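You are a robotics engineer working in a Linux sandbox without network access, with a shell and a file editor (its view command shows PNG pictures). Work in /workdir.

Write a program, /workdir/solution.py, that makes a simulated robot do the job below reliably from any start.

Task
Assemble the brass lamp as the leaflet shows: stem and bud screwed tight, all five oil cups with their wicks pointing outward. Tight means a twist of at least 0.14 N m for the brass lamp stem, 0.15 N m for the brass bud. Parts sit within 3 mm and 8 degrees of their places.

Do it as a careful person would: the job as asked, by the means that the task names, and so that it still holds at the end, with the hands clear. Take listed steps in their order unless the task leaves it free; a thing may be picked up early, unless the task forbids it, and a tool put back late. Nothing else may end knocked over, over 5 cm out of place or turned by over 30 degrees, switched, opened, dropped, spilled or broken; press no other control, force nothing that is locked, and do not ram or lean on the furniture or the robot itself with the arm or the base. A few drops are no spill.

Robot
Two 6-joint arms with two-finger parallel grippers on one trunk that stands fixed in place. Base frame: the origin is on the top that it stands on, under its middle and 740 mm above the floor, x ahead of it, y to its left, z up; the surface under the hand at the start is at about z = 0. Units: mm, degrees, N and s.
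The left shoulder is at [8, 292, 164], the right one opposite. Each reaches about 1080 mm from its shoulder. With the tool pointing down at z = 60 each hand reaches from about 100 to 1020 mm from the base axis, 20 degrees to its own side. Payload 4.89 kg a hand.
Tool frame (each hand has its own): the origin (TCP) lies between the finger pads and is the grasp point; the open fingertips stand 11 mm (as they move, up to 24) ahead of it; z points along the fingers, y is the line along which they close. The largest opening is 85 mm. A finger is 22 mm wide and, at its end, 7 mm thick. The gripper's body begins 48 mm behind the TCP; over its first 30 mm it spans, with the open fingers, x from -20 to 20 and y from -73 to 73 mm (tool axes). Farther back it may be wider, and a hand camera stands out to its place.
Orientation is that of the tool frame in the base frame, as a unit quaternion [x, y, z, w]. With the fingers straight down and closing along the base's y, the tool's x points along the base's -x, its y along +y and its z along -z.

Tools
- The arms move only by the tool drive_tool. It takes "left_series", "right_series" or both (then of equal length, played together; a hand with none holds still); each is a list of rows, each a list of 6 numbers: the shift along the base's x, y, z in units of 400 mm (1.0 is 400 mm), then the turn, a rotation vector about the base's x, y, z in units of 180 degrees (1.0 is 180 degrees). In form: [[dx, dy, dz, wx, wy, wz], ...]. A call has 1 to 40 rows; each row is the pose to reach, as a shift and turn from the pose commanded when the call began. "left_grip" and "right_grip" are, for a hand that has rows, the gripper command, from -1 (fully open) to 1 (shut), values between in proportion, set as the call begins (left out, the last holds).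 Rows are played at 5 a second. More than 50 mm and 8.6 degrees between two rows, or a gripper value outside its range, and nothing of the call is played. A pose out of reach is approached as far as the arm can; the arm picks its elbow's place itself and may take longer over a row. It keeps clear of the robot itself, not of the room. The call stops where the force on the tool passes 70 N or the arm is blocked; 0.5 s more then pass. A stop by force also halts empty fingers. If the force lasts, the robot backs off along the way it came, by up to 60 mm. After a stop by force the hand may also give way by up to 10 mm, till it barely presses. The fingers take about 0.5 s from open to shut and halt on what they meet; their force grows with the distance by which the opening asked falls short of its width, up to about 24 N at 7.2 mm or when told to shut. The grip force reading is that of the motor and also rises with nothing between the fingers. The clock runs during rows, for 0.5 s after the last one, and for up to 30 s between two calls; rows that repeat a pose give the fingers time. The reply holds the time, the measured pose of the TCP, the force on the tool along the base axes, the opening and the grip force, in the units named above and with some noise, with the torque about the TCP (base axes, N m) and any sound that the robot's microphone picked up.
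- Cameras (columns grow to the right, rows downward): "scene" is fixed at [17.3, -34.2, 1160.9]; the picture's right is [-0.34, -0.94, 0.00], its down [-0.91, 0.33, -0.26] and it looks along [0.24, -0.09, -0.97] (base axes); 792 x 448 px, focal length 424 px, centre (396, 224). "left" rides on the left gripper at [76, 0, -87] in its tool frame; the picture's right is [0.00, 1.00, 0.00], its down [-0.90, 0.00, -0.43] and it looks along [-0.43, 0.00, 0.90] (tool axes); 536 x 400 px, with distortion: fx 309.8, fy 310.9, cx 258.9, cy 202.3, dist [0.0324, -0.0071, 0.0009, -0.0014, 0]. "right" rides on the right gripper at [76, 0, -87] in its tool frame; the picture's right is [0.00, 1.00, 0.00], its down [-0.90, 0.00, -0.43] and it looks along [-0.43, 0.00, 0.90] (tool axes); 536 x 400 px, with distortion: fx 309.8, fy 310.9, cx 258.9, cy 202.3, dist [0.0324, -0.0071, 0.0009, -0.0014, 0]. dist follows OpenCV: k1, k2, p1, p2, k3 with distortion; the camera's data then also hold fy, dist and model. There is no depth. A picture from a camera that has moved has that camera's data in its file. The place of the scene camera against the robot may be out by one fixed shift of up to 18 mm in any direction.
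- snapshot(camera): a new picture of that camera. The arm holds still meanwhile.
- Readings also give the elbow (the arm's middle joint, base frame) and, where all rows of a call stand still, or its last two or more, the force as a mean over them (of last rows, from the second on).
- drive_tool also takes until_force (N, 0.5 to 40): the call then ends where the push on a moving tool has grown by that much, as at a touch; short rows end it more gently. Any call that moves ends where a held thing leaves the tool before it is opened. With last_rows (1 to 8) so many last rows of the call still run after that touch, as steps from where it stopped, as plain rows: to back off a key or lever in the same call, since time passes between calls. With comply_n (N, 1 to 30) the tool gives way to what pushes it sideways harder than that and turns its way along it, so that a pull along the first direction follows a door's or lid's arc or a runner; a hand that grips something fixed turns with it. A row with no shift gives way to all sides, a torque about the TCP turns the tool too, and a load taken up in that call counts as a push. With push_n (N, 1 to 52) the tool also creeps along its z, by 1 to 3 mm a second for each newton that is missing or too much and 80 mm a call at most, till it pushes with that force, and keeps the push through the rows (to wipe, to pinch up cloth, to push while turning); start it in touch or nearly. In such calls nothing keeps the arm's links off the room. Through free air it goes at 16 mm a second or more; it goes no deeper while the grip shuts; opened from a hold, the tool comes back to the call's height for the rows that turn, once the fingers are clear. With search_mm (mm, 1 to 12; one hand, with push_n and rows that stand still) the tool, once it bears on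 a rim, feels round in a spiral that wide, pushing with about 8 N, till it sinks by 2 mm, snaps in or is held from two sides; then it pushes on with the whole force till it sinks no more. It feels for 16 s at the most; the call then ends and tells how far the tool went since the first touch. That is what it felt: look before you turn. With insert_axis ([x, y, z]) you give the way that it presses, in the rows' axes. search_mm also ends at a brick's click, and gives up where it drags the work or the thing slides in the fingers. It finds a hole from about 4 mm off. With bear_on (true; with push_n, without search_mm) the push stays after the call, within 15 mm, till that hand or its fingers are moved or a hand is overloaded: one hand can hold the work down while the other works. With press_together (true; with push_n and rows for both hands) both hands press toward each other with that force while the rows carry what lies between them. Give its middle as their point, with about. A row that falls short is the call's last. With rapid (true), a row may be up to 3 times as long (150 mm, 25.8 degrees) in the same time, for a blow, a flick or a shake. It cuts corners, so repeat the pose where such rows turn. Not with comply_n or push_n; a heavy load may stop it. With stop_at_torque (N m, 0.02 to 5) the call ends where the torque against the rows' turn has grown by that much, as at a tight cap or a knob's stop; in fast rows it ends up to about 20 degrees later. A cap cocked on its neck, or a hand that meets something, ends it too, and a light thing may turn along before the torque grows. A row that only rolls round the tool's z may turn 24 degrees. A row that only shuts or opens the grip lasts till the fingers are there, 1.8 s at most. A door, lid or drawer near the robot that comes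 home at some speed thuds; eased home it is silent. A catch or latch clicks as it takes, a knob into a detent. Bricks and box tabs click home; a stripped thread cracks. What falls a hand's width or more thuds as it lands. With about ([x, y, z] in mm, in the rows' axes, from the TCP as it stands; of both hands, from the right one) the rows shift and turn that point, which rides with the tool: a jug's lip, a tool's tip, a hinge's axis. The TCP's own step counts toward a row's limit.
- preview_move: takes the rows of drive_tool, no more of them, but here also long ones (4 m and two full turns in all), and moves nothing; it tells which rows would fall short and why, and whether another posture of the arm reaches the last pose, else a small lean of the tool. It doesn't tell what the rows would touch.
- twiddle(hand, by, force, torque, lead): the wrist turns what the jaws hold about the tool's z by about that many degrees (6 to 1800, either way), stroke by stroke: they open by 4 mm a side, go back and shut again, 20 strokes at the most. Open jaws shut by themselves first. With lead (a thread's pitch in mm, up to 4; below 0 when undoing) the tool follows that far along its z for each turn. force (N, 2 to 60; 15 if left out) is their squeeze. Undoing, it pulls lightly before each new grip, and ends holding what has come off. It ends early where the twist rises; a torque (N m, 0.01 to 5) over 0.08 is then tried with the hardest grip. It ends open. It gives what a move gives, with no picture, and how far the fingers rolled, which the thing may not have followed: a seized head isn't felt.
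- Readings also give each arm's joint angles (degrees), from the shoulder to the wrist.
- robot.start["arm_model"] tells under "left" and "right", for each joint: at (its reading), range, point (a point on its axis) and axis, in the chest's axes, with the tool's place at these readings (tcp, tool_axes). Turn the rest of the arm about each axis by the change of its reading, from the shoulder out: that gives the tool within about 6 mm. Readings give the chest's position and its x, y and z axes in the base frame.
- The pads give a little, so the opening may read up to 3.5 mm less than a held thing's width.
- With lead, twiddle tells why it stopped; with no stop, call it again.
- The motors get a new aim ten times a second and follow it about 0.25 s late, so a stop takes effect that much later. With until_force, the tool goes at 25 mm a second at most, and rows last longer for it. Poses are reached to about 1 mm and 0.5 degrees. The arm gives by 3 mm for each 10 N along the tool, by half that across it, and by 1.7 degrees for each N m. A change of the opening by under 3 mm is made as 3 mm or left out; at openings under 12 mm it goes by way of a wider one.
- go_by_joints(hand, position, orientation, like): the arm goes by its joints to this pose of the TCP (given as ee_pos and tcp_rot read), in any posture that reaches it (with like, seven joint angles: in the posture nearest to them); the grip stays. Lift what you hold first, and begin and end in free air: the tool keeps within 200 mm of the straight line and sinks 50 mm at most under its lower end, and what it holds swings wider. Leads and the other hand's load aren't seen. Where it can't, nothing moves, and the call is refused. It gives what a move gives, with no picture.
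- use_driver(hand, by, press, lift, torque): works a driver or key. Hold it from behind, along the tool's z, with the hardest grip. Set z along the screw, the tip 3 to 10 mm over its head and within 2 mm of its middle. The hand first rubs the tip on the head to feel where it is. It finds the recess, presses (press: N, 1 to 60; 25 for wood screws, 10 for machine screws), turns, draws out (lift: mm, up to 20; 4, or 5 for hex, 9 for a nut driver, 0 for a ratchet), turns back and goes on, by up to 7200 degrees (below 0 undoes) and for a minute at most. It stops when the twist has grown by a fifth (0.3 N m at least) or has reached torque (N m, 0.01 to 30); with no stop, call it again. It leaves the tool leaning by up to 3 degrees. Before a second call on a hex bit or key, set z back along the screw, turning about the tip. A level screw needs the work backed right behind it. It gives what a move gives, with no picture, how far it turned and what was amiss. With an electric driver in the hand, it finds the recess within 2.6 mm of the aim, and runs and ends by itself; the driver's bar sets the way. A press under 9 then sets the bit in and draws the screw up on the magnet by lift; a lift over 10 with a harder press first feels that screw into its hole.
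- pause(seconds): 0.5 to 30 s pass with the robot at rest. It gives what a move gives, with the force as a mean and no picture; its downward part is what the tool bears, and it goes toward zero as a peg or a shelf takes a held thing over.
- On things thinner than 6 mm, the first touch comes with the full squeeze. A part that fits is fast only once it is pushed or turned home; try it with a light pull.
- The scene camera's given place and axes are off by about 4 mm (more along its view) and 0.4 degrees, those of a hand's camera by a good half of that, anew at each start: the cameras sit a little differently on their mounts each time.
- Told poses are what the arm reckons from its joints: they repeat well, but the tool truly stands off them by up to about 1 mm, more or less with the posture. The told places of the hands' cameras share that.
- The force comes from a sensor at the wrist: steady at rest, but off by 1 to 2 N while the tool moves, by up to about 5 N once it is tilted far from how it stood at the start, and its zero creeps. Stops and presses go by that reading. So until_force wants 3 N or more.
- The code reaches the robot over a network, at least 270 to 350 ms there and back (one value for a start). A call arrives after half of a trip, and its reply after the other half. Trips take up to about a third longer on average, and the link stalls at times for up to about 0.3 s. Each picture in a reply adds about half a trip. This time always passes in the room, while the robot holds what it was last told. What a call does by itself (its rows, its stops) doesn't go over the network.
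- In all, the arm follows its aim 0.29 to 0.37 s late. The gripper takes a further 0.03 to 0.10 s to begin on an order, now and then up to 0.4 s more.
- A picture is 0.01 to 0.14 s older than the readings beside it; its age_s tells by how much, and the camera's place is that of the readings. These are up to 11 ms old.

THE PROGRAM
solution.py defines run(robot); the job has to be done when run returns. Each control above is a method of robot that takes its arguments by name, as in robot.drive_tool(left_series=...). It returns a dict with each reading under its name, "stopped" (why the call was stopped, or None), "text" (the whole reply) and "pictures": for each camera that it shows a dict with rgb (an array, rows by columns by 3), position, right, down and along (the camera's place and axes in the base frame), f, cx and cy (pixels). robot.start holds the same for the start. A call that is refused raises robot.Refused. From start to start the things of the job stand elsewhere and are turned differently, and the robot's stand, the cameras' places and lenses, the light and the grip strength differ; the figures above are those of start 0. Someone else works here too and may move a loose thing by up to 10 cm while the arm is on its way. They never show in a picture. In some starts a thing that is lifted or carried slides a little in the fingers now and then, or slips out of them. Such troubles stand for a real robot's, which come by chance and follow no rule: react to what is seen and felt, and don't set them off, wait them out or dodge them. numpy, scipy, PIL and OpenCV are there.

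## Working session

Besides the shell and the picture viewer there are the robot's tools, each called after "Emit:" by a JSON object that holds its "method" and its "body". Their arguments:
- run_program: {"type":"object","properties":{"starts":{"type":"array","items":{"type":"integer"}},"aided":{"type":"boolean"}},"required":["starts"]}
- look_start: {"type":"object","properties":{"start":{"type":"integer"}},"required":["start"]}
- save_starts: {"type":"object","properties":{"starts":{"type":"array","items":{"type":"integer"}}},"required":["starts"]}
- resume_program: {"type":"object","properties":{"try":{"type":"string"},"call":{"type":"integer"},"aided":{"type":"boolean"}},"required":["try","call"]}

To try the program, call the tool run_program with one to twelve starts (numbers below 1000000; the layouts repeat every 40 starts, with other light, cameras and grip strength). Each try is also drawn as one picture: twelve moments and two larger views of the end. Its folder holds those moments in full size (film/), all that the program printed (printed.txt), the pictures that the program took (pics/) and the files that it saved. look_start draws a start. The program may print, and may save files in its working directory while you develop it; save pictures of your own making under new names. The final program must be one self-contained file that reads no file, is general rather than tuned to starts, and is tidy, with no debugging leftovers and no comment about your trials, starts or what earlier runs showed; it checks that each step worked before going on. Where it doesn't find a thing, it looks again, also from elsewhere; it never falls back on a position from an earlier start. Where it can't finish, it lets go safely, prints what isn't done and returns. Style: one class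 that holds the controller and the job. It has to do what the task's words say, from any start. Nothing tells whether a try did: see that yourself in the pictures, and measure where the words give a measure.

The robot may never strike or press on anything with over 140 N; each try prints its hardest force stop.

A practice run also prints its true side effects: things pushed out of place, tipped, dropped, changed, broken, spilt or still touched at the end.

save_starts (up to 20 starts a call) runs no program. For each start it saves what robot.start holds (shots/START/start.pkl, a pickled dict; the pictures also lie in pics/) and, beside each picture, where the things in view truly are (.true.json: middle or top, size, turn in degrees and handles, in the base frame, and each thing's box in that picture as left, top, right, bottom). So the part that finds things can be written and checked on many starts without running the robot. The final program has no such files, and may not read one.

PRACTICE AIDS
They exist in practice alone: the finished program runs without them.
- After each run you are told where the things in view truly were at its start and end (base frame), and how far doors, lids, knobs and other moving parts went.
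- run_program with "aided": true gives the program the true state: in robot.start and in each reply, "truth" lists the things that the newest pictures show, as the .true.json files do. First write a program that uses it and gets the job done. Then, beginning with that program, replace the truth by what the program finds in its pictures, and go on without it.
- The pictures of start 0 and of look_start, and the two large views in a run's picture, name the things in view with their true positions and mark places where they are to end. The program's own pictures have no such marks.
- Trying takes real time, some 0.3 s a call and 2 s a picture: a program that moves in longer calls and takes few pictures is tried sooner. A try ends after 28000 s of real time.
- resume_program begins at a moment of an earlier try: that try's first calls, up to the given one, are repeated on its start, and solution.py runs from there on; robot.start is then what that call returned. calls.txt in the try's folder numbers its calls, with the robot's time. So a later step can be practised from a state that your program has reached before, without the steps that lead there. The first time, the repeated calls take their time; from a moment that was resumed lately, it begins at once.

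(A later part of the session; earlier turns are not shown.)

```bash
cd /workdir && sed -n 416,560p src/e_job.py; cat src/a_geometry.py
```

```text
        """Sets the held part on a free part of the table, or else on what is below it."""
        arm = self.arms[hand]
        for _ in range(3):
            seat = self.choose_seat(hand, self.table_seats)
            if seat is None or self.travel(hand, shift(0, 0, 45) @ seat @ invert(arm.held.pose)):
                break
        if self.still_holds(hand):
            height = carry(self.tool(hand) @ arm.held.pose, arm.held.shape.points)[:, 2].min()
            self.slide(hand, shift(0, 0, -height - 5) @ self.tool(hand), 2, until_force=4)
            self.let_go(hand)

    def bring(self, part):
        """Takes a part to the lamp or, where no grip allows that, to a better place and attitude on the table.

        Tells whether anything could be tried.
        """
        grips = grips_for(part.kind)
        plan = self.plan(part, grips, self.lamp_seats, 120)
        if not plan or plan.cost > 70:
            plan = self.plan(part, grips, self.table_seats, plan.cost - 30 if plan else np.inf) or plan
        if (not plan or plan.cost - plan.grip.cost > 85) and middle_of(part)[2] < 60 and self.push(part):
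            return True
        if plan and self.pick(part, plan):
            self.track_held(plan.hand, self.look(plan.hand))
            if plan.seats_for == self.table_seats or not self.put_on_lamp(plan.hand):
                self.put_down(plan.hand)
        return plan is not None

    def twiddle(self, hand, angle, torque):
        """Turns what is between the jaws; tells whether the twist rose to the torque."""
        self.reading = self.robot.twiddle(hand=hand, by=angle, force=20, torque=torque, lead=np.copysign(PITCH, angle))
        return "twist" in (self.reading["stopped"] or "")

    def screw(self, part, undo):
        """Screws down a part that stands on its thread, or undoes one that is cocked; tells whether it came tight."""
        upright = make_thing(part.kind, shift(self.lamp.pose[:2, 3], part.pose[2, 3]))
        known = self.loose
        self.loose = [upright if other is part else other for other in known]
        plan = self.plan(upright, [grip for grip in grips_for(part.kind) if grip.pitch == 0])
        tight = False
        if plan and self.reach_for(upright, plan, (0.1, 0.1, 1, 0.7, 0.7, 1)):
            if undo:
                self.twiddle(plan.hand, -900, 2 * FINAL_TORQUE)
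            elif tight := any(self.twiddle(plan.hand, 900, RUN_DOWN_TORQUE) for _ in range(3)):
                self.twiddle(plan.hand, 90, FINAL_TORQUE)
            self.let_go(plan.hand)
        self.loose = known
        return tight

    # ------------------------------------------------------------ the steps

    def misfit(self, part):
        """For the nearest free seat: its socket, and how far the part is aside, above and turned from it."""
        sockets = [k for k in range(5 if part.kind == "cup" else 1) if (part.kind, k) not in self.lamp.kind]
        offsets = {k: invert(self.lamp.pose @ seat_of(part.kind, k)) @ part.pose for k in sockets}
        socket = min(sockets, key=lambda k: length(offsets[k][:3, 3]))
        offset = offsets[socket]
        turned = length(rotation_between(np.eye(4), offset)) if part.kind == "cup" else lean(offset)
        return SimpleNamespace(socket=socket, aside=length(offset[:2, 3]), above=offset[2, 3], turned=turned)

    def mount(self, kind):
        """Puts one more part on the lamp, looking after each move at what came of it; tells whether it sits."""
        turns, tight = 0, kind not in THREADED
        for attempt in range(1, 20):
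            part = self.find(kind)
            if not part:
                break
            off = self.misfit(part)
            if off.aside < 2.5 and abs(off.above) < 2 and off.turned < 5 and tight:
                yaw = heading((part if kind == "bracket" else self.lamp).pose[:3, 0])
                self.lamp = make_thing(self.lamp.kind + ((kind, off.socket),), shift(self.lamp.pose[:3, 3]) @ turn(Z, yaw))
                self.tight_heading = yaw if kind == "bud" else self.tight_heading
                self.loose = sorted(self.loose[1:], key=lambda other: length(middle_of(other) - self.lamp.pose[:3, 3]))
                return True
            if kind in THREADED and off.aside < 4 and off.above < DEPTHS[kind][1] + 1 and off.turned < 10 and turns < 3:
                tight, turns = self.screw(part, undo=tight), turns + 1
            else:
                turns, tight = 0, kind not in THREADED
                if not self.bring(part):
                    self.loose.append(self.loose.pop(0))
                if attempt % 7 == 0:
                    self.loose = [other for other in self.loose if other.kind == kind]
                    self.survey((72, 60))
        return False

    def inspect(self):
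        """Looks the finished lamp over; what no longer sits right or may have been turned loose counts as loose again."""
        views = self.look_round(self.lamp.pose[:3, 3] + 140 * Z, 240, 3)
        if not views or not self.locate_lamp(views):
            return
        for place in self.lamp.kind:
            seat = self.lamp.pose @ seat_of(*place)
            part, wrong = make_thing(place[0], seat), False
            if part.kind == "bud":
                wrong = wrap(heading(seat[:3, 0]) - self.tight_heading, SPINS["bracket"]) > 2
            elif part.kind == "cup":
                part = track(part, views, (3, 3, 8, 2, 2, 2))
                wrong = (part.quality < LIKELY or length((part.pose - seat)[:3, 3]) > 3
                         or length(rotation_between(seat, part.pose)) > 6.5)
            if wrong:
                self.lamp = make_thing(tuple(other for other in self.lamp.kind if other != place), self.lamp.pose)
                self.loose.insert(0, make_thing(part.kind, part.pose))

    def assemble(self):
        for hand in HANDS:
            self.slide(hand, shift(0, 0, max(400 - self.tool(hand)[2, 3], 0)) @ self.tool(hand), 45)
        if not any(self.survey(dips) for dips in ((72, 60), (60, 72), (50, 80))):
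            return
        for _ in range(3):
            if not all(map(self.mount, self.unmounted())):
                return
            self.inspect()
            if not self.unmounted():
                return

    def finish(self):
        """Leaves the hands empty and clear, and says what isn't done."""
        if self.unmounted():
            print("Not done; still to go on the lamp:", ", ".join(self.unmounted()))
        else:
            print("The lamp is assembled.")
        self.put_down(self.active)
        for hand in (self.active, OTHER[self.active]):
            self.park(hand)


def run(robot):
    assembler = LampAssembler(robot)
    try:
        assembler.assemble()
    except robot.Refused as refusal:
        print("The robot refused a move:", refusal)
    assembler.finish()
"""Assembles the brass lamp: stem, bracket, bud and five oil cups.

Poses are 4x4 matrices in the base frame; lengths are in mm and angles in degrees.
"""
import functools
import itertools
from types import SimpleNamespace

import cv2
import numpy as np
from scipy import ndimage, sparse
from scipy.spatial.transform import Rotation

X, Y, Z = np.eye(3)
HANDS = ("left", "right")
OTHER = {"left": "right", "right": "left"}


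# ---------------------------------------------------------------- poses

def shift(*offset):
    pose = np.eye(4)
    pose[:3, 3] = np.hstack(offset)
    return pose


def turn(axis, angle=1.0):
    pose = np.eye(4)
    pose[:3, :3] = cv2.Rodrigues(np.radians(angle) * np.asarray(axis, float))[0]
    return pose


def invert(pose):
    return np.linalg.inv(pose)


def carry(pose, points):
    """Points moved by a pose, or by each of a stack of poses."""
    points = np.asarray(points, float)
    if pose.ndim == 2:
        return points @ pose[:3, :3].T + pose[:3, 3]
    return points @ pose[:, :3, :3].transpose(0, 2, 1) + pose[:, None, :3, 3]


def length(vectors):
    return np.sqrt((np.asarray(vectors, float) ** 2).sum(-1))


def unit(vectors):
    return vectors / np.maximum(length(vectors), 1e-9)[..., None]


def rotation_between(start, end):
    """The rotation vector, in base axes, that turns one pose into another."""
    return Rotation.from_matrix(end[:3, :3] @ start[:3, :3].T).as_rotvec(degrees=True)


def heading(vector):
    return np.degrees(np.arctan2(vector[1], vector[0]))


def level(angle):
    return np.array([np.cos(np.radians(angle)), np.sin(np.radians(angle)), 0.0])


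def wrap(angle, period=360.0):
    return (angle + period / 2) % period - period / 2


def lean(pose):
    """The angle between a pose's z and the vertical."""
    return np.degrees(np.arccos(np.clip(pose[..., 2, 2], -1, 1)))


def blend(start, end, share):
    """The pose part of the way along the straight move between two poses."""
    pose = turn(rotation_between(start, end), share) @ start
    pose[:3, 3] = start[:3, 3] + share * (end[:3, 3] - start[:3, 3])
    return pose


def grid(*axes):
    return np.stack(np.meshgrid(*axes, indexing="ij"), -1).reshape(-1, len(axes))


def resample(path, step):
    path = np.asarray(path, float)
    pieces = [np.linspace(a, b, max(int(np.ceil(length(b - a) / step)), 1), endpoint=False) for a, b in zip(path, path[1:])]
    return np.vstack(pieces + [path[-1:]])


DOWN = np.diag([-1.0, 1.0, -1.0, 1.0])


# ---------------------------------------------------------------- the arms

UPPER_ARM, FOREARM, WRIST, TOOL = 425.0, 392.0, 100.0, 242.0
SHOULDER_OFFSET, FOREARM_OFFSET, WRIST_OFFSET = 138.0, 7.0, 134.0
JOINT_RANGE = np.array([[-165, 165], [-90, 107], [14, 158], [-60, 268], [15, 165], [-170, 170]])


def arm_points(arm, joints):
    """The joints' places and the tool's pose for each row of six joint angles."""
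    swing, shoulder, elbow, pitch, yaw, roll = np.radians(np.atleast_2d(joints)).T[:, :, None]
    ahead = np.cos(swing) * X + arm.side * np.sin(swing) * Y
    aside = arm.side * np.cross(Z, ahead)
    slope = shoulder + elbow - pitch
    wrist_axis = np.cos(slope) * ahead - np.sin(slope) * Z
    tool_z = np.cos(yaw) * aside - np.sin(yaw) * (np.sin(slope) * ahead + np.cos(slope) * Z)
    tool_x = -np.cos(roll) * wrist_axis - arm.side * np.sin(roll) * np.cross(tool_z, wrist_axis)
    upper = UPPER_ARM * (np.sin(shoulder) * ahead + np.cos(shoulder) * Z)
    fore = FOREARM * (np.sin(shoulder + elbow) * ahead + np.cos(shoulder + elbow) * Z)
    at = SimpleNamespace(aside=aside, wrist_axis=wrist_axis, tool_z=tool_z)
    at.base = arm.base + 0 * ahead
    at.shoulder = at.base + SHOULDER_OFFSET * aside
    at.upper_end = at.shoulder + upper
    at.elbow = at.base + upper + FOREARM_OFFSET * aside
    at.fore_end = at.elbow + fore
    at.wrist = at.base + upper + fore + WRIST_OFFSET * aside
    at.flange = at.wrist + WRIST * wrist_axis
    at.tool = np.tile(np.eye(4), (len(ahead), 1, 1))
    at.tool[:, :3] = np.stack([tool_x, np.cross(tool_z, tool_x), tool_z, at.flange + TOOL * tool_z], -1)
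    return at


def arm_joints(arm, tools):
    """The joint angles, elbow up, for each tool pose, and whether the arm reaches it."""
    tools = np.asarray(tools).reshape(-1, 4, 4)
    tool_x, tool_z = tools[:, :3, 0], tools[:, :3, 2]
    flange = tools[:, :3, 3] - TOOL * tool_z - arm.base
    radius = length(flange[:, :2])
    swing = arm.side * np.arctan2(flange[:, 1], flange[:, 0]) - np.arcsin(np.minimum(WRIST_OFFSET / radius, 1))
    ahead = np.cos(swing)[:, None] * X + arm.side * np.sin(swing)[:, None] * Y
    yaw = np.arccos(np.clip((tool_z * arm.side * np.cross(Z, ahead)).sum(1), -1, 1))
    slope = np.arctan2(-(tool_z * ahead).sum(1), -tool_z[:, 2])
    wrist_axis = np.cos(slope)[:, None] * ahead - np.sin(slope)[:, None] * Z
    wrist = flange - WRIST * wrist_axis
    out, up = (wrist * ahead).sum(1), wrist[:, 2]
    bend = (out ** 2 + up ** 2 - UPPER_ARM ** 2 - FOREARM ** 2) / (2 * UPPER_ARM * FOREARM)
    elbow = np.arccos(np.clip(bend, -1, 1))
    shoulder = np.arctan2(out, up) - np.arctan2(FOREARM * np.sin(elbow), UPPER_ARM + FOREARM * np.cos(elbow))
    roll = arm.side * np.arctan2(-(np.cross(wrist_axis, tool_x) * tool_z).sum(1), -(wrist_axis * tool_x).sum(1))
    joints = np.degrees(np.stack([swing, shoulder, elbow, shoulder + elbow - slope, yaw, roll], 1))
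    joints[:, 0] = wrap(joints[:, 0])
    within = ((joints > JOINT_RANGE[:, 0]) & (joints < JOINT_RANGE[:, 1])).all(1)
    return joints, within & (radius > WRIST_OFFSET + 25)


def arm_links(at):
    """The links as capsules (end, end, radius), from the base out to the gripper's body."""
    return [(at.base - 170 * Z, at.base - 130 * Z, 74), (at.base - 100 * Z, at.base + 20 * Z, 60),
            (at.base + 38 * at.aside, at.shoulder + 20 * at.aside, 60), (at.shoulder, at.upper_end, 50),
            (at.elbow + 20 * at.aside, at.upper_end + 9 * at.aside, 55), (at.elbow, at.fore_end, 40),
            (at.fore_end - 20 * at.aside, at.wrist, 42), (at.wrist - 20 * at.wrist_axis, at.flange, 42),
            (at.flange - 20 * at.tool_z, at.flange + (TOOL - 100) * at.tool_z, 42)]


def capsule_distance(points, start, end, radius):
    line = end - start
    share = np.clip(((points - start) * line).sum(-1) / (line * line).sum(-1), 0, 1)
    return length(points - start - share[..., None] * line) - radius


def box_distance(points, low, high):
    beyond = np.maximum(np.asarray(low) - points, points - np.asarray(high))
    return length(np.maximum(beyond, 0)) + np.minimum(beyond.max(-1), 0)


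MAST = [(np.array([0.0, 0, 0]), np.array([0.0, 0, 60]), 48),
        (np.array([-90.0, 0, 120]), np.array([30.0, 0, 125]), 28),
        (np.array([-15.0, 0, 125]), np.array([-140.0, 0, 1000]), 22),
        (np.array([-140.0, 0, 1050]), np.array([30.0, 0, 1100]), 90)]


# ---------------------------------------------------------------- the gripper

FULL_OPENING = 85.0


def fingertip(opening):
    """How far the fingertips stand ahead of the TCP."""
    return np.interp(opening, [0, 26, 42, 60, 72, 85], [24.0, 23.6, 22.1, 18.6, 15.3, 10.9])


def finger_blocks(opening):
    """The corners of convex blocks that make up the two fingers, in the tool frame."""
    tip, half = fingertip(opening), opening / 2
    sections = [(tip, 7, half, half + 7), (tip - 4, 11, half, half + 7), (tip - 8, 11, half, half + 10),
                (tip - 24, 11, half, half + 14), (tip - 38, 14, half, half + 22),
                (tip - 48, 19, half + 2, half + 31), (-62, 20, 14, 63 + 0.12 * opening)]
    rings = [[(sx * x, y, z) for sx in (-1, 1) for y in (inner, outer)] for z, x, inner, outer in sections]
    return [np.array(near + far) * (1, side, 1) for side in (-1, 1) for near, far in zip(rings, rings[1:])]


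@functools.cache
def gripper_points(opening):
    """Points on the fingers, the body and the camera, in the tool frame."""
    points = []
    for block in finger_blocks(opening):
        step = 6 if block[0, 2] > 0 else 13
        for ring in np.linspace(block[:4], block[4:], int((block[0, 2] - block[4, 2]) / step) + 1, endpoint=False):
            points.append(resample(ring[[0, 1, 3, 2, 0]], step + 2)[:-1])
    points.append(grid((-20, 0, 20), (-28, -14, 0, 14, 28), (-48,)))
    points.append(grid((-20, 0, 20), (-70, -45, 45, 70), (-80,)))
    points.append([(x, y, z) for x, z in ((52, -92), (76, -80), (100, -69), (112, -95), (90, -125), (60, -135))
                   for y in (-24, 0, 24)])
    return np.vstack(points)
```

```bash
cd /workdir && cat src/b_shapes.py; cat dev/lib.py dev/sabotage.py dev/trace.py dev/resume.py dev/chk.sh
```

```text
# ---------------------------------------------------------------- the shapes of things
# A part's z runs up its axis from its lowest point; a cup's spout and one arm of the bracket point along x.
# The lamp, as far as it is built, is one thing: its kind is a tuple of places, each (kind of part, socket).

BRASS, WOOD, WHITE = 0.53, 0.2, 0.0
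SEAT_HEIGHTS = {"foot": 0.0, "stem": 36.0, "bracket": 121.0, "bud": 147.0, "cup": 130.0}
SOCKET_CIRCLE = 68.0
BOARD_SIZE, BOARD_TOP = (280, 240), 20.0
LEAFLET_SIZE, LEAFLET_DEPTH = (326, 420), 193.0
LEAFLET_FACE = turn(Y, -54) @ shift(LEAFLET_SIZE[0] / 2, 0, 0)
PROFILES = {
    "foot": [(0, 0), (74, 0), (74, 4.4), (73, 6.4), (71, 7.6), (66, 8), (64.5, 10.3), (61, 13), (50, 19.4), (34, 22.5), (32, 27),
             (19, 32.5), (19, 36), (4, 36), (4, 46), (3, 47), (0, 47)],
    "stem": [(0, 0), (16, 0), (16, 5), (12, 9.2), (12, 14), (8, 19), (8, 26.3), (13, 30.2), (8, 34.5), (9, 42.5), (14.7, 49.5),
             (14.7, 73.5), (9.4, 77.8), (14, 81.4), (14, 85), (4.9, 85), (4.9, 109.8), (4, 110.4), (4, 119.2), (3, 120.8),
             (0, 120.8)],
    "hub": [(5.3, 13), (5.3, 0), (15, 0), (15, 10), (14.8, 24.3), (14.1, 26), (5.3, 26), (5.3, 13)],
    "socket": [(0, 3), (2.8, 3.4), (8.4, 8.3), (8.4, 20), (4.2, 20), (4.2, 9), (0, 9)],
    "arm": [(13, 0, 6.1), (26, 0, 8.7), (42, 0, 4.5), (53, 0, 5.9), (61.3, 0, 12)],
    "bud": [(0, 0), (12, 0), (12, 3.1), (8.8, 6.3), (8.9, 9.1), (13.2, 15), (13.1, 25.6), (8.4, 34.4), (3.8, 40), (1.2, 45.6),
            (0, 45.6)],
    "cup": [(0, 0), (3, 0), (3.9, 1), (3.9, 11.2), (8, 11.2), (16.2, 14.5), (20, 18.7), (21.1, 29.2), (19.4, 29.2),
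            (18.4, 20.3), (12, 16), (0, 15)],
    "spout": [(0, 9), (8, 6.8), (16, 4.3), (24, 1.4), (32, 0)],
    "wick": [(-7.9, 3.8, 17.9), (11.2, -0.1, 20.2), (31.1, 0, 32.4)],
}
RADII = {"arm": 2.75, "wick": 1.65}
SPINS = {"cup": 360, "bracket": 72}


def lathe(profile, swell=lambda radius, height, angle: 0):
    """A surface of revolution, as rings of points."""
    radius, height = resample(profile, 4).T[:, :, None]
    angle = np.linspace(-np.pi, np.pi, 4 * int(radius.max() ** 0.5 * 3.4), endpoint=False)
    radius = radius + swell(radius, height, angle)
    return np.stack(np.broadcast_arrays(radius * np.cos(angle), radius * np.sin(angle), height), -1)


def rod(path, radius):
    """A round rod along a path, as rings of points."""
    path = resample(path, 3)
    across = unit(np.cross(Y, np.gradient(path, axis=0)))
    angle = np.linspace(0, 2 * np.pi, 16, endpoint=False)[:, None]
    rings = path[:, None] + radius * (np.cos(angle) * across[:, None] + np.sin(angle) * Y)
    return np.concatenate([0 * rings[:1] + path[0], rings, 0 * rings[:1] + path[-1]])


def slab(width, depth, thickness):
    outline = resample(np.array([(1, -1), (1, 1), (-1, 1), (-1, -1), (1, -1)]) * (width / 2, depth / 2), 8)[:-1]
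    return np.array([np.insert(outline * scale, 2, z, axis=1) for scale, z in ((0, 0), (1, 0), (1, thickness), (0, thickness))])


def spout(radius, height, angle):
    return np.interp(np.degrees(np.abs(angle)), *np.transpose(PROFILES["spout"])) \
        * np.clip((height - 19) / 10.2, 0, 1) * np.clip((radius - 12) / 6, 0, 1)


def mesh_edges(rings, colour):
    """Each edge of a mesh as a row: middle, direction, the normals of its two faces, colour."""
    beside = np.roll(rings, -1, 1)
    normals = unit(np.cross(beside[:-1] - rings[1:], beside[1:] - rings[:-1]))
    groups = [(rings[1:-1], beside[1:-1], normals[:-1], normals[1:]), (rings[:-1], rings[1:], np.roll(normals, 1, 1), normals)]
    return np.vstack([np.concatenate([(a + b) / 2, b - a, first, second, 0 * a[..., :1] + colour], -1).reshape(-1, 13)
                      for a, b, first, second in groups])


def mesh_skin(rings, step):
    """Points that cover a mesh."""
    rings = np.concatenate([rings, rings[:, :1]], 1)
    around = int(length(np.diff(rings, axis=1)).max() / step + 1) * (rings.shape[1] - 1)
    bands = np.vstack([np.linspace(a, b, int(length(b - a).max() / step) + 2) for a, b in zip(rings, rings[1:])])
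    return ndimage.zoom(bands, (1, around / rings.shape[1], 1), order=1).reshape(-1, 3)


def distances_from(solid):
    """For each cell of a block, how many cells away the nearest solid one is."""
    nearest = ndimage.distance_transform_edt(~solid, return_distances=False, return_indices=True)
    return np.sqrt(sum((found - own).astype(np.float32) ** 2 for found, own in zip(nearest, np.indices(solid.shape, np.int32, True))))


def make_shape(meshes, step, spin):
    """Edges, surface points and a distance table of a thing that looks alike after a turn by spin."""
    skin = np.vstack([mesh_skin(rings, step) for rings, _ in meshes])
    edges = np.vstack([mesh_edges(rings, colour) for rings, colour in meshes])
    cell, corner = 1.4 * step, skin.min(0) - 30
    solid = np.zeros(np.ceil((skin.max(0) + 30 - corner) / cell).astype(int), bool)
    solid[tuple(np.round((skin - corner) / cell).astype(int).T)] = True
    table = distances_from(ndimage.binary_fill_holes(solid)) * cell
    middle = np.array([0, 0, skin[:, 2].max() / 2])
    return SimpleNamespace(
        skin=skin, step=step, edges=edges, table=table.astype(np.float16), cell=cell, corner=corner, spin=spin,
        middle=middle, size=length(skin - middle).max(), colour=meshes[0][1],
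        points=skin[np.unique(np.round(skin / 4).astype(int) @ (1, 1 << 12, 1 << 24), return_index=True)[1]])


def seat_of(kind, socket):
    """The pose of a part in the lamp's frame."""
    return turn(Z, 72 * socket) @ shift(SOCKET_CIRCLE * (kind == "cup"), 0, SEAT_HEIGHTS[kind])


def meshes_of(kind):
    if isinstance(kind, tuple):
        return [(carry(seat_of(*place), rings), colour) for place in kind for rings, colour in meshes_of(place[0])]
    if kind == "cup":
        return [(lathe(PROFILES["cup"], spout), BRASS), (rod(PROFILES["wick"], RADII["wick"]), WHITE)]
    if kind == "bracket":
        arm = [rod(PROFILES["arm"], RADII["arm"]), lathe(PROFILES["socket"]) + SOCKET_CIRCLE * X]
        return [(lathe(PROFILES["hub"]), BRASS)] + [(carry(turn(Z, 72 * k), rings), BRASS) for k in range(5) for rings in arm]
    if kind == "board":
        return [(slab(*BOARD_SIZE, BOARD_TOP), WOOD)]
    if kind == "leaflet":
        return [(carry(LEAFLET_FACE, slab(*LEAFLET_SIZE, 1)), WHITE)]
    return [(lathe(PROFILES[kind]), BRASS)]


@functools.lru_cache(9)
def shape_of(kind):
    if isinstance(kind, tuple):
        return make_shape(meshes_of(kind), 1.2, max(SPINS.get(part, 0) for part, _ in kind))
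    return make_shape(meshes_of(kind), {"bracket": 0.8, "board": 2.0, "leaflet": 4.0}.get(kind, 0.6), SPINS.get(kind, 0))


def make_thing(kind, pose):
    return SimpleNamespace(kind=kind, pose=pose, shape=shape_of(kind))


def middle_of(thing):
    return carry(thing.pose, thing.shape.middle)


def thing_distance(thing, points):
    """The distance from points to a thing."""
    shape = thing.shape
    cells = (carry(invert(thing.pose), points) - shape.corner) / shape.cell
    nearest = np.clip(cells, 0, np.array(shape.table.shape) - 1)
    distance = shape.table[tuple(np.moveaxis(np.round(nearest).astype(int), -1, 0))].astype(float)
    beyond = length(cells - nearest) * shape.cell
    return np.sqrt(distance ** 2 + beyond * (beyond + 1.7 * np.minimum(distance, 35)))
import os; os.environ['OMP_NUM_THREADS']=os.environ['OPENBLAS_NUM_THREADS']='1'
import sys,glob,time,pickle
sys.path.insert(0,'/workdir/dev')
import build; open('/tmp/lamp_src.py','w').write(build.source()); exec(compile(build.source(),'/tmp/lamp_src.py','exec'))
from data import load
from mont import mont
exec(open('/workdir/dev/truth.py').read().split('class Dev')[0])
np.set_printoptions(precision=2,suppress=True,linewidth=170)
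def tool_of(e):
    r=e['reading'];h=e['cam']; p=shift(r[h+'_ee_pos']); p[:3,:3]=Rotation.from_quat(r[h+'_tcp_rot']).as_matrix(); return p
ARMS={h:SimpleNamespace(side=-np.sign(y),base=np.array([60.1,y,163.9])) for h,y in(('left',420),('right',-420))}
def view_of(e,corr=None):
    v=make_view(e['pic'],camera_pose(e['pic'])@(np.eye(4) if corr is None else corr),3 if corr is None else 0.5); v.raw=e['pic']['rgb']
    tool=camera_pose(e['pic'])@invert(e['mount']); v.tool=tool
    links=list(MAST)
    for h in HANDS:
        l=arm_links(arm_points(ARMS[h],np.delete(e['reading'][h+'_joint angles'],2)))
        links+=l[:6] if h==e['cam'] else l
    hide(v,[carry(tool,b) for b in finger_blocks(e['reading'][e['cam']+'_opening'])]+[np.vstack([a+r*BALL,b+r*BALL]) for a,b,r in links])
    return v
def truths(e,kind): return [from_truth(t) for t in e['truth'] if t['name'].endswith(kind) and 'foot_top_z' in t]
def overlay(v,things,others=(),half=None,out=420,centre=None):
    c,d=project(v,middle_of(things[0]) if centre is None else centre)
    half=half or things[0].shape.size*1.15
    s=out/2/(half*v.lens[0,0]/d)
    M=np.array([[s,0,out/2-s*c[0]],[0,s,out/2-s*c[1]]])
    im=cv2.warpAffine(np.clip(v.rgb[...,::-1],0,255).astype(np.uint8),M,(out,out),flags=cv2.INTER_CUBIC)
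    hid=cv2.warpAffine(v.hidden,M,(out,out)); im[hid>0]=im[hid>0]*0.7+np.array([60,0,0])
    for t in things:
        E=visible_edges(v,t); o=E[:,-1]
        p=project(v,carry(t.pose,E[:,:3]))[0]*s+M[:,2]
        for q,k in zip(p,o): cv2.circle(im,tuple(np.round(q*16).astype(int)),16,(255,0,0) if k else (0,0,255),-1,cv2.LINE_AA,4)
    return im
def pose_str(t): return 'xyz %s lean %.1f yaw %.1f q %.2f'%(np.round(t.pose[:3,3],1),lean(t.pose),heading(t.pose[:3,0]),getattr(t,'quality',-1))
def rectify(v,origin,right,ur,vr,s=12,grid=5,up=Z):
    u=np.arange(ur[0],ur[1],1/s); w=np.arange(vr[1],vr[0],-1/s)
    P=np.asarray(origin,float)+u[None,:,None]*right+w[:,None,None]*up
    px=project(v,P)[0].astype(np.float32)
    im=cv2.remap(np.clip(v.rgb[...,::-1],0,255).astype(np.uint8),px,None,cv2.INTER_CUBIC)
    for a in range(int(np.ceil(ur[0]/grid))*grid,int(ur[1])+1,grid):
        x=int((a-ur[0])*s); cv2.putText(im,str(a),(x-6,12),0,0.4,(200,0,0),1)
        for b in range(int(np.ceil(vr[0]/grid))*grid,int(vr[1])+1,grid):
            y=int((vr[1]-b)*s); cv2.circle(im,(x,y),1,(255,0,0),-1)
    for b in range(int(np.ceil(vr[0]/grid))*grid,int(vr[1])+1,grid): cv2.putText(im,str(b),(0,int((vr[1]-b)*s)+4),0,0.4,(200,0,0),1)
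    return im
def state_of(e):
    """An assembler with the state logged at a look."""
    c=LampAssembler.__new__(LampAssembler); c.reading=e['reading']; c.active=e["cam"]; c.swing=0
    mk=lambda t: t and make_thing(*t)
    c.lamp=mk(e['lamp']); c.loose=[mk(t) for t in e['loose']]; c.scenery=[mk(t) for t in e['scenery']]
    c.arms={h:altered(ARMS[h],mishaps=[],grip=None,gripped=mk(e["held"]) if h==e["cam"] else None,held=mk(e["held"]) if h==e["cam"] else None,correction=e['corr'],slack=e['slack'],mount=e['mount']) for h in HANDS}
    return c
_travel = LampAssembler.travel
def _travel2(c, hand, goal, opening=None):
    if TR.drop is None:
        TR.rng = np.random.default_rng(int(abs(c.lamp.pose[0, 3] * 10))) if c.lamp else None
        TR.drop = ['stem', 'bracket', 'bud', 'cup', 'cup'] if c.lamp else None
    held = c.arms[hand].held
    if held and held.kind in TR.drop and (held.kind != 'cup' or len(c.lamp.kind) >= 6):
        TR.drop.remove(held.kind)
        poses = c.route(hand, goal, c.opening(hand))
        if poses:
            c.follow(hand, poses[:int(TR.rng.uniform(0, 1.25) * len(poses))])
            _say('SABOTAGE drop %s = False at %s' % (held.kind, (c.tool(hand) @ held.pose)[:3, 3]))
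            c.set_jaws(hand, c.opening(hand) + 8); c.set_jaws(hand, 0)
            return False
    return _travel(c, hand, goal, opening)
LampAssembler.travel = _travel2
import pickle, time, resource, traceback
np.set_printoptions(precision=1, suppress=True, linewidth=200)
TR = SimpleNamespace(file=None, depth=0, c=None, truth=[], log=[], drop=None)
def _desc(x):
    if isinstance(x, SimpleNamespace):
        if hasattr(x, 'shape') and hasattr(x, 'kind'):
            k = x.kind if isinstance(x.kind, str) else 'lamp%d' % len(x.kind)
            return '%s%s lean %.1f yaw %.1f' % (k, x.pose[:3, 3], lean(x.pose), heading(x.pose[:3, 0])) + (' q %.2f e %.0f' % (x.quality, x.evidence) if hasattr(x, 'quality') else '') + _vs(x)
        if hasattr(x, 'grip') and hasattr(x.grip, 'move'): return 'push(%s sw%d cost %.0f move %s)' % (x.hand, x.swing, x.cost, x.grip.move)
        if hasattr(x, 'grip'): return 'plan(%s sw%d cost %.0f pitch %d w%d op%d %s)' % (x.hand, x.swing, x.cost, x.grip.pitch, x.grip.width, x.grip.opening, getattr(x.seats_for, '__name__', ''))
        if hasattr(x, 'aside'): return 'socket %d aside %.1f above %.1f turned %.1f' % (x.socket, x.aside, x.above, x.turned)
        if hasattr(x, 'lens'): return 'view'
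    if isinstance(x, np.ndarray): return 'pose%s tilt %.0f' % (x[:3, 3], lean(x @ DOWN)) if x.shape == (4, 4) else str(x)
    if isinstance(x, list): return '[%d]' % len(x)
    if isinstance(x, float): return '%.1f' % x
    if isinstance(x, tuple) and x and isinstance(x[0], tuple): return 'lamp%d' % len(x)
    if isinstance(x, tuple): return '(' + ','.join(map(_desc, x)) + ')'
    return getattr(x, '__name__', str(x))
def _vs(x):
    k = x.kind if isinstance(x.kind, str) else 'foot'
    c = [t for t in TR.truth if t['name'].endswith(k) and 'foot_top_z' in t]
    if not c or k in ('leaflet', 'board') or x.pose[2, 2] < -0.5 and length(x.pose[:2, 3]) < 60: return ''
    t = min(c, key=lambda t: length(np.subtract(t['centre'], middle_of(x))))
    if t['tilt'] > 8: return ' <truth %s tilt %d>' % (t['centre'], t['tilt'])
    p = shift(t['centre'][0], t['centre'][1], t['foot_top_z'][0]) @ turn(Z, t['yaw']-90) @ shift({'cup': -4.5, 'bracket': -6.4}.get(k, 0), 0, 0)
    return ' <err %s%s>' % (x.pose[:3, 3]-p[:3, 3], ' %.0f' % wrap(heading(x.pose[:3, 0])-heading(p[:3, 0]), x.shape.spin) if k in SPINS else '')
def _say(text):
    TR.file.write('%4.0f %4.0f %s%s\n' % (TR.c.reading['time'] if TR.c else 0, time.process_time(), ' '*TR.depth, text)); TR.file.flush()
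def _wrap(owner, name, enter=False, args=True, quiet=False, extra=None):
    f = owner[name] if isinstance(owner, dict) else getattr(owner, name)
    @functools.wraps(f)
    def g(*a, **k):
        shown = ', '.join(_desc(x) for x in a if not isinstance(x, LampAssembler)) if args else ''
        if enter: _say('> %s %s' % (name, shown))
        TR.depth += enter
        try: r = f(*a, **k)
        finally: TR.depth -= enter
        if not (quiet and r): _say('%s %s= %s%s' % (name, '' if enter else '(%s) ' % shown, _desc(r), ' ' + extra(*a) if extra else ''))
        return r
    if isinstance(owner, dict): owner[name] = g
    else: setattr(owner, name, g)
def _state(c, hand, *_):
    r = c.reading
    return '| %s F %s op %.1f %s' % (r[hand+'_ee_pos'], r[hand+'_contact_force'], c.opening(hand), (r['stopped'] or '')[-50:]) + ''.join(' ' + l for l in r['text'].split('\n') if 'sound' in l or 'heard' in l or 'rolled' in l)
for _n in ('survey', 'track_held', 'calibrate', 'find', 'examine', 'bring', 'pick', 'put_on_lamp', 'put_down', 'screw', 'mount', 'inspect', 'take_stock', 'look_about', 'insert', 'reach_for', 'push'):
    if hasattr(LampAssembler, _n): _wrap(LampAssembler, _n, enter=True)
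for _n in ('plan', 'misfit', 'sight_seat', 'choose_seat'): _wrap(LampAssembler, _n, args=False)
for _n in ('twiddle', 'set_jaws'): _wrap(LampAssembler, _n, extra=_state)
for _n in ('play', 'travel'): _wrap(LampAssembler, _n, quiet=True, extra=_state)
_wrap(LampAssembler, 'route', quiet=True)
for _n in ('recognise', 'track', 'find_lamp'): _wrap(globals(), _n, args=False)
_look, _init, _fit = LampAssembler.look, LampAssembler.__init__, fit
def fit(*a, **k):
    r = _fit(*a, **k)
    if sys._getframe(1).f_code.co_name in ('reach_for', 'calibrate', 'find_flat', 'track_held'): _say('fit = ' + _desc(r) + (' mount %s %s' % (r.mount_error[:3, 3], rotation_between(np.eye(4), r.mount_error)*10) if len(a) > 5 else ''))
    return r
import sys
class _Robot:
    def __init__(s, robot): s.r = robot
    def __getattr__(s, n): return getattr(s.r, n)
    def snapshot(s, **k):
        r = s.r.snapshot(**k); TR.truth = r.get('truth', []); TR.last = r['pictures'][k['camera']]; return r
def _look2(c, hand):
    v = _look(c, hand); p = dict(TR.last); p['rgb'] = cv2.imencode('.png', p['rgb'])[1]; arm = c.arms[hand]
    bare = lambda t: t and (t.kind, t.pose)
    pickle.dump(dict(cam=hand, tag=sys._getframe(1).f_code.co_name, pic=p, truth=TR.truth, reading={k: x for k, x in c.reading.items() if k not in ('truth', 'pictures')}, mount=arm.mount, corr=arm.correction, slack=arm.slack,
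                     lamp=bare(c.lamp), loose=[bare(t) for t in c.loose], scenery=[bare(t) for t in c.scenery], held=bare(arm.held)), TR.pics); TR.pics.flush()
    _say('look #%d %s %s' % (TR.count, hand, _desc(v.tool))); TR.count += 1
    return v
def _init2(c, robot):
    TR.file, TR.pics, TR.count = open('trace.txt', 'w'), open('looks.pkl', 'wb'), 0
    _init(c, _Robot(robot)); TR.c = c
LampAssembler.look, LampAssembler.__init__ = _look2, _init2
_run = run
def run(robot):
    try: _run(robot)
    except Exception: _say(traceback.format_exc()); raise
    finally: print('cpu %.0f s, %.0f MB, %d looks' % (time.process_time(), resource.getrusage(0).ru_maxrss/1e3, TR.count))
_RUN, _LOOK = open('/tmp/resume.txt').read().split()
def _init3(c, robot):
    TR.file, TR.pics, TR.count = open('trace.txt', 'w'), open('looks.pkl', 'wb'), 0
    f = open('/workdir/runs/%s/looks.pkl' % _RUN, 'rb'); by = {}
    for k in range(int(_LOOK) + 1):
        e = pickle.load(f); by[e['cam']] = e
    mk = lambda t: t and make_thing(*t)
    c.robot, c.reading, c.active, c.swing = _Robot(robot), robot.start, e['cam'], 0
    c.lamp, c.loose, c.scenery = mk(e['lamp']), [mk(t) for t in e['loose']], [mk(t) for t in e['scenery']]
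    c.arms = {h: SimpleNamespace(side=-np.sign(y), base=np.array([60.1, y, 163.9]), grip=None, gripped=None, held=None, mishaps=[],
                                 mount=by[h]['mount'], correction=by[h]['corr'], slack=by[h]['slack']) for h, y in (('left', 420), ('right', -420))}
    TR.c = c; c.tight_heading = heading(c.lamp.pose[:3, 0])
def _assemble(self):
    for _ in range(3):
        if not all(map(self.mount, self.unmounted())): return
        self.inspect()
        if not self.unmounted(): return
LampAssembler.__init__, LampAssembler.assemble = _init3, _assemble
for d in runs/$1_*; do r=$(basename $d); echo == $r; python3 dev/brief.py $r | grep -E "= None|False|push|table_seats|touch .* .* .* " | grep -v -E "plan: (None|push)|look_about = |calibrate|inspect|choose_seat: None$" | cut -c1-150 | head -${2:-16}; done; python3 dev/tight.py $1; python3 dev/presses.py $1; python3 dev/moved.py $(cd runs; ls -d $1_*) | cut -c1-200
```

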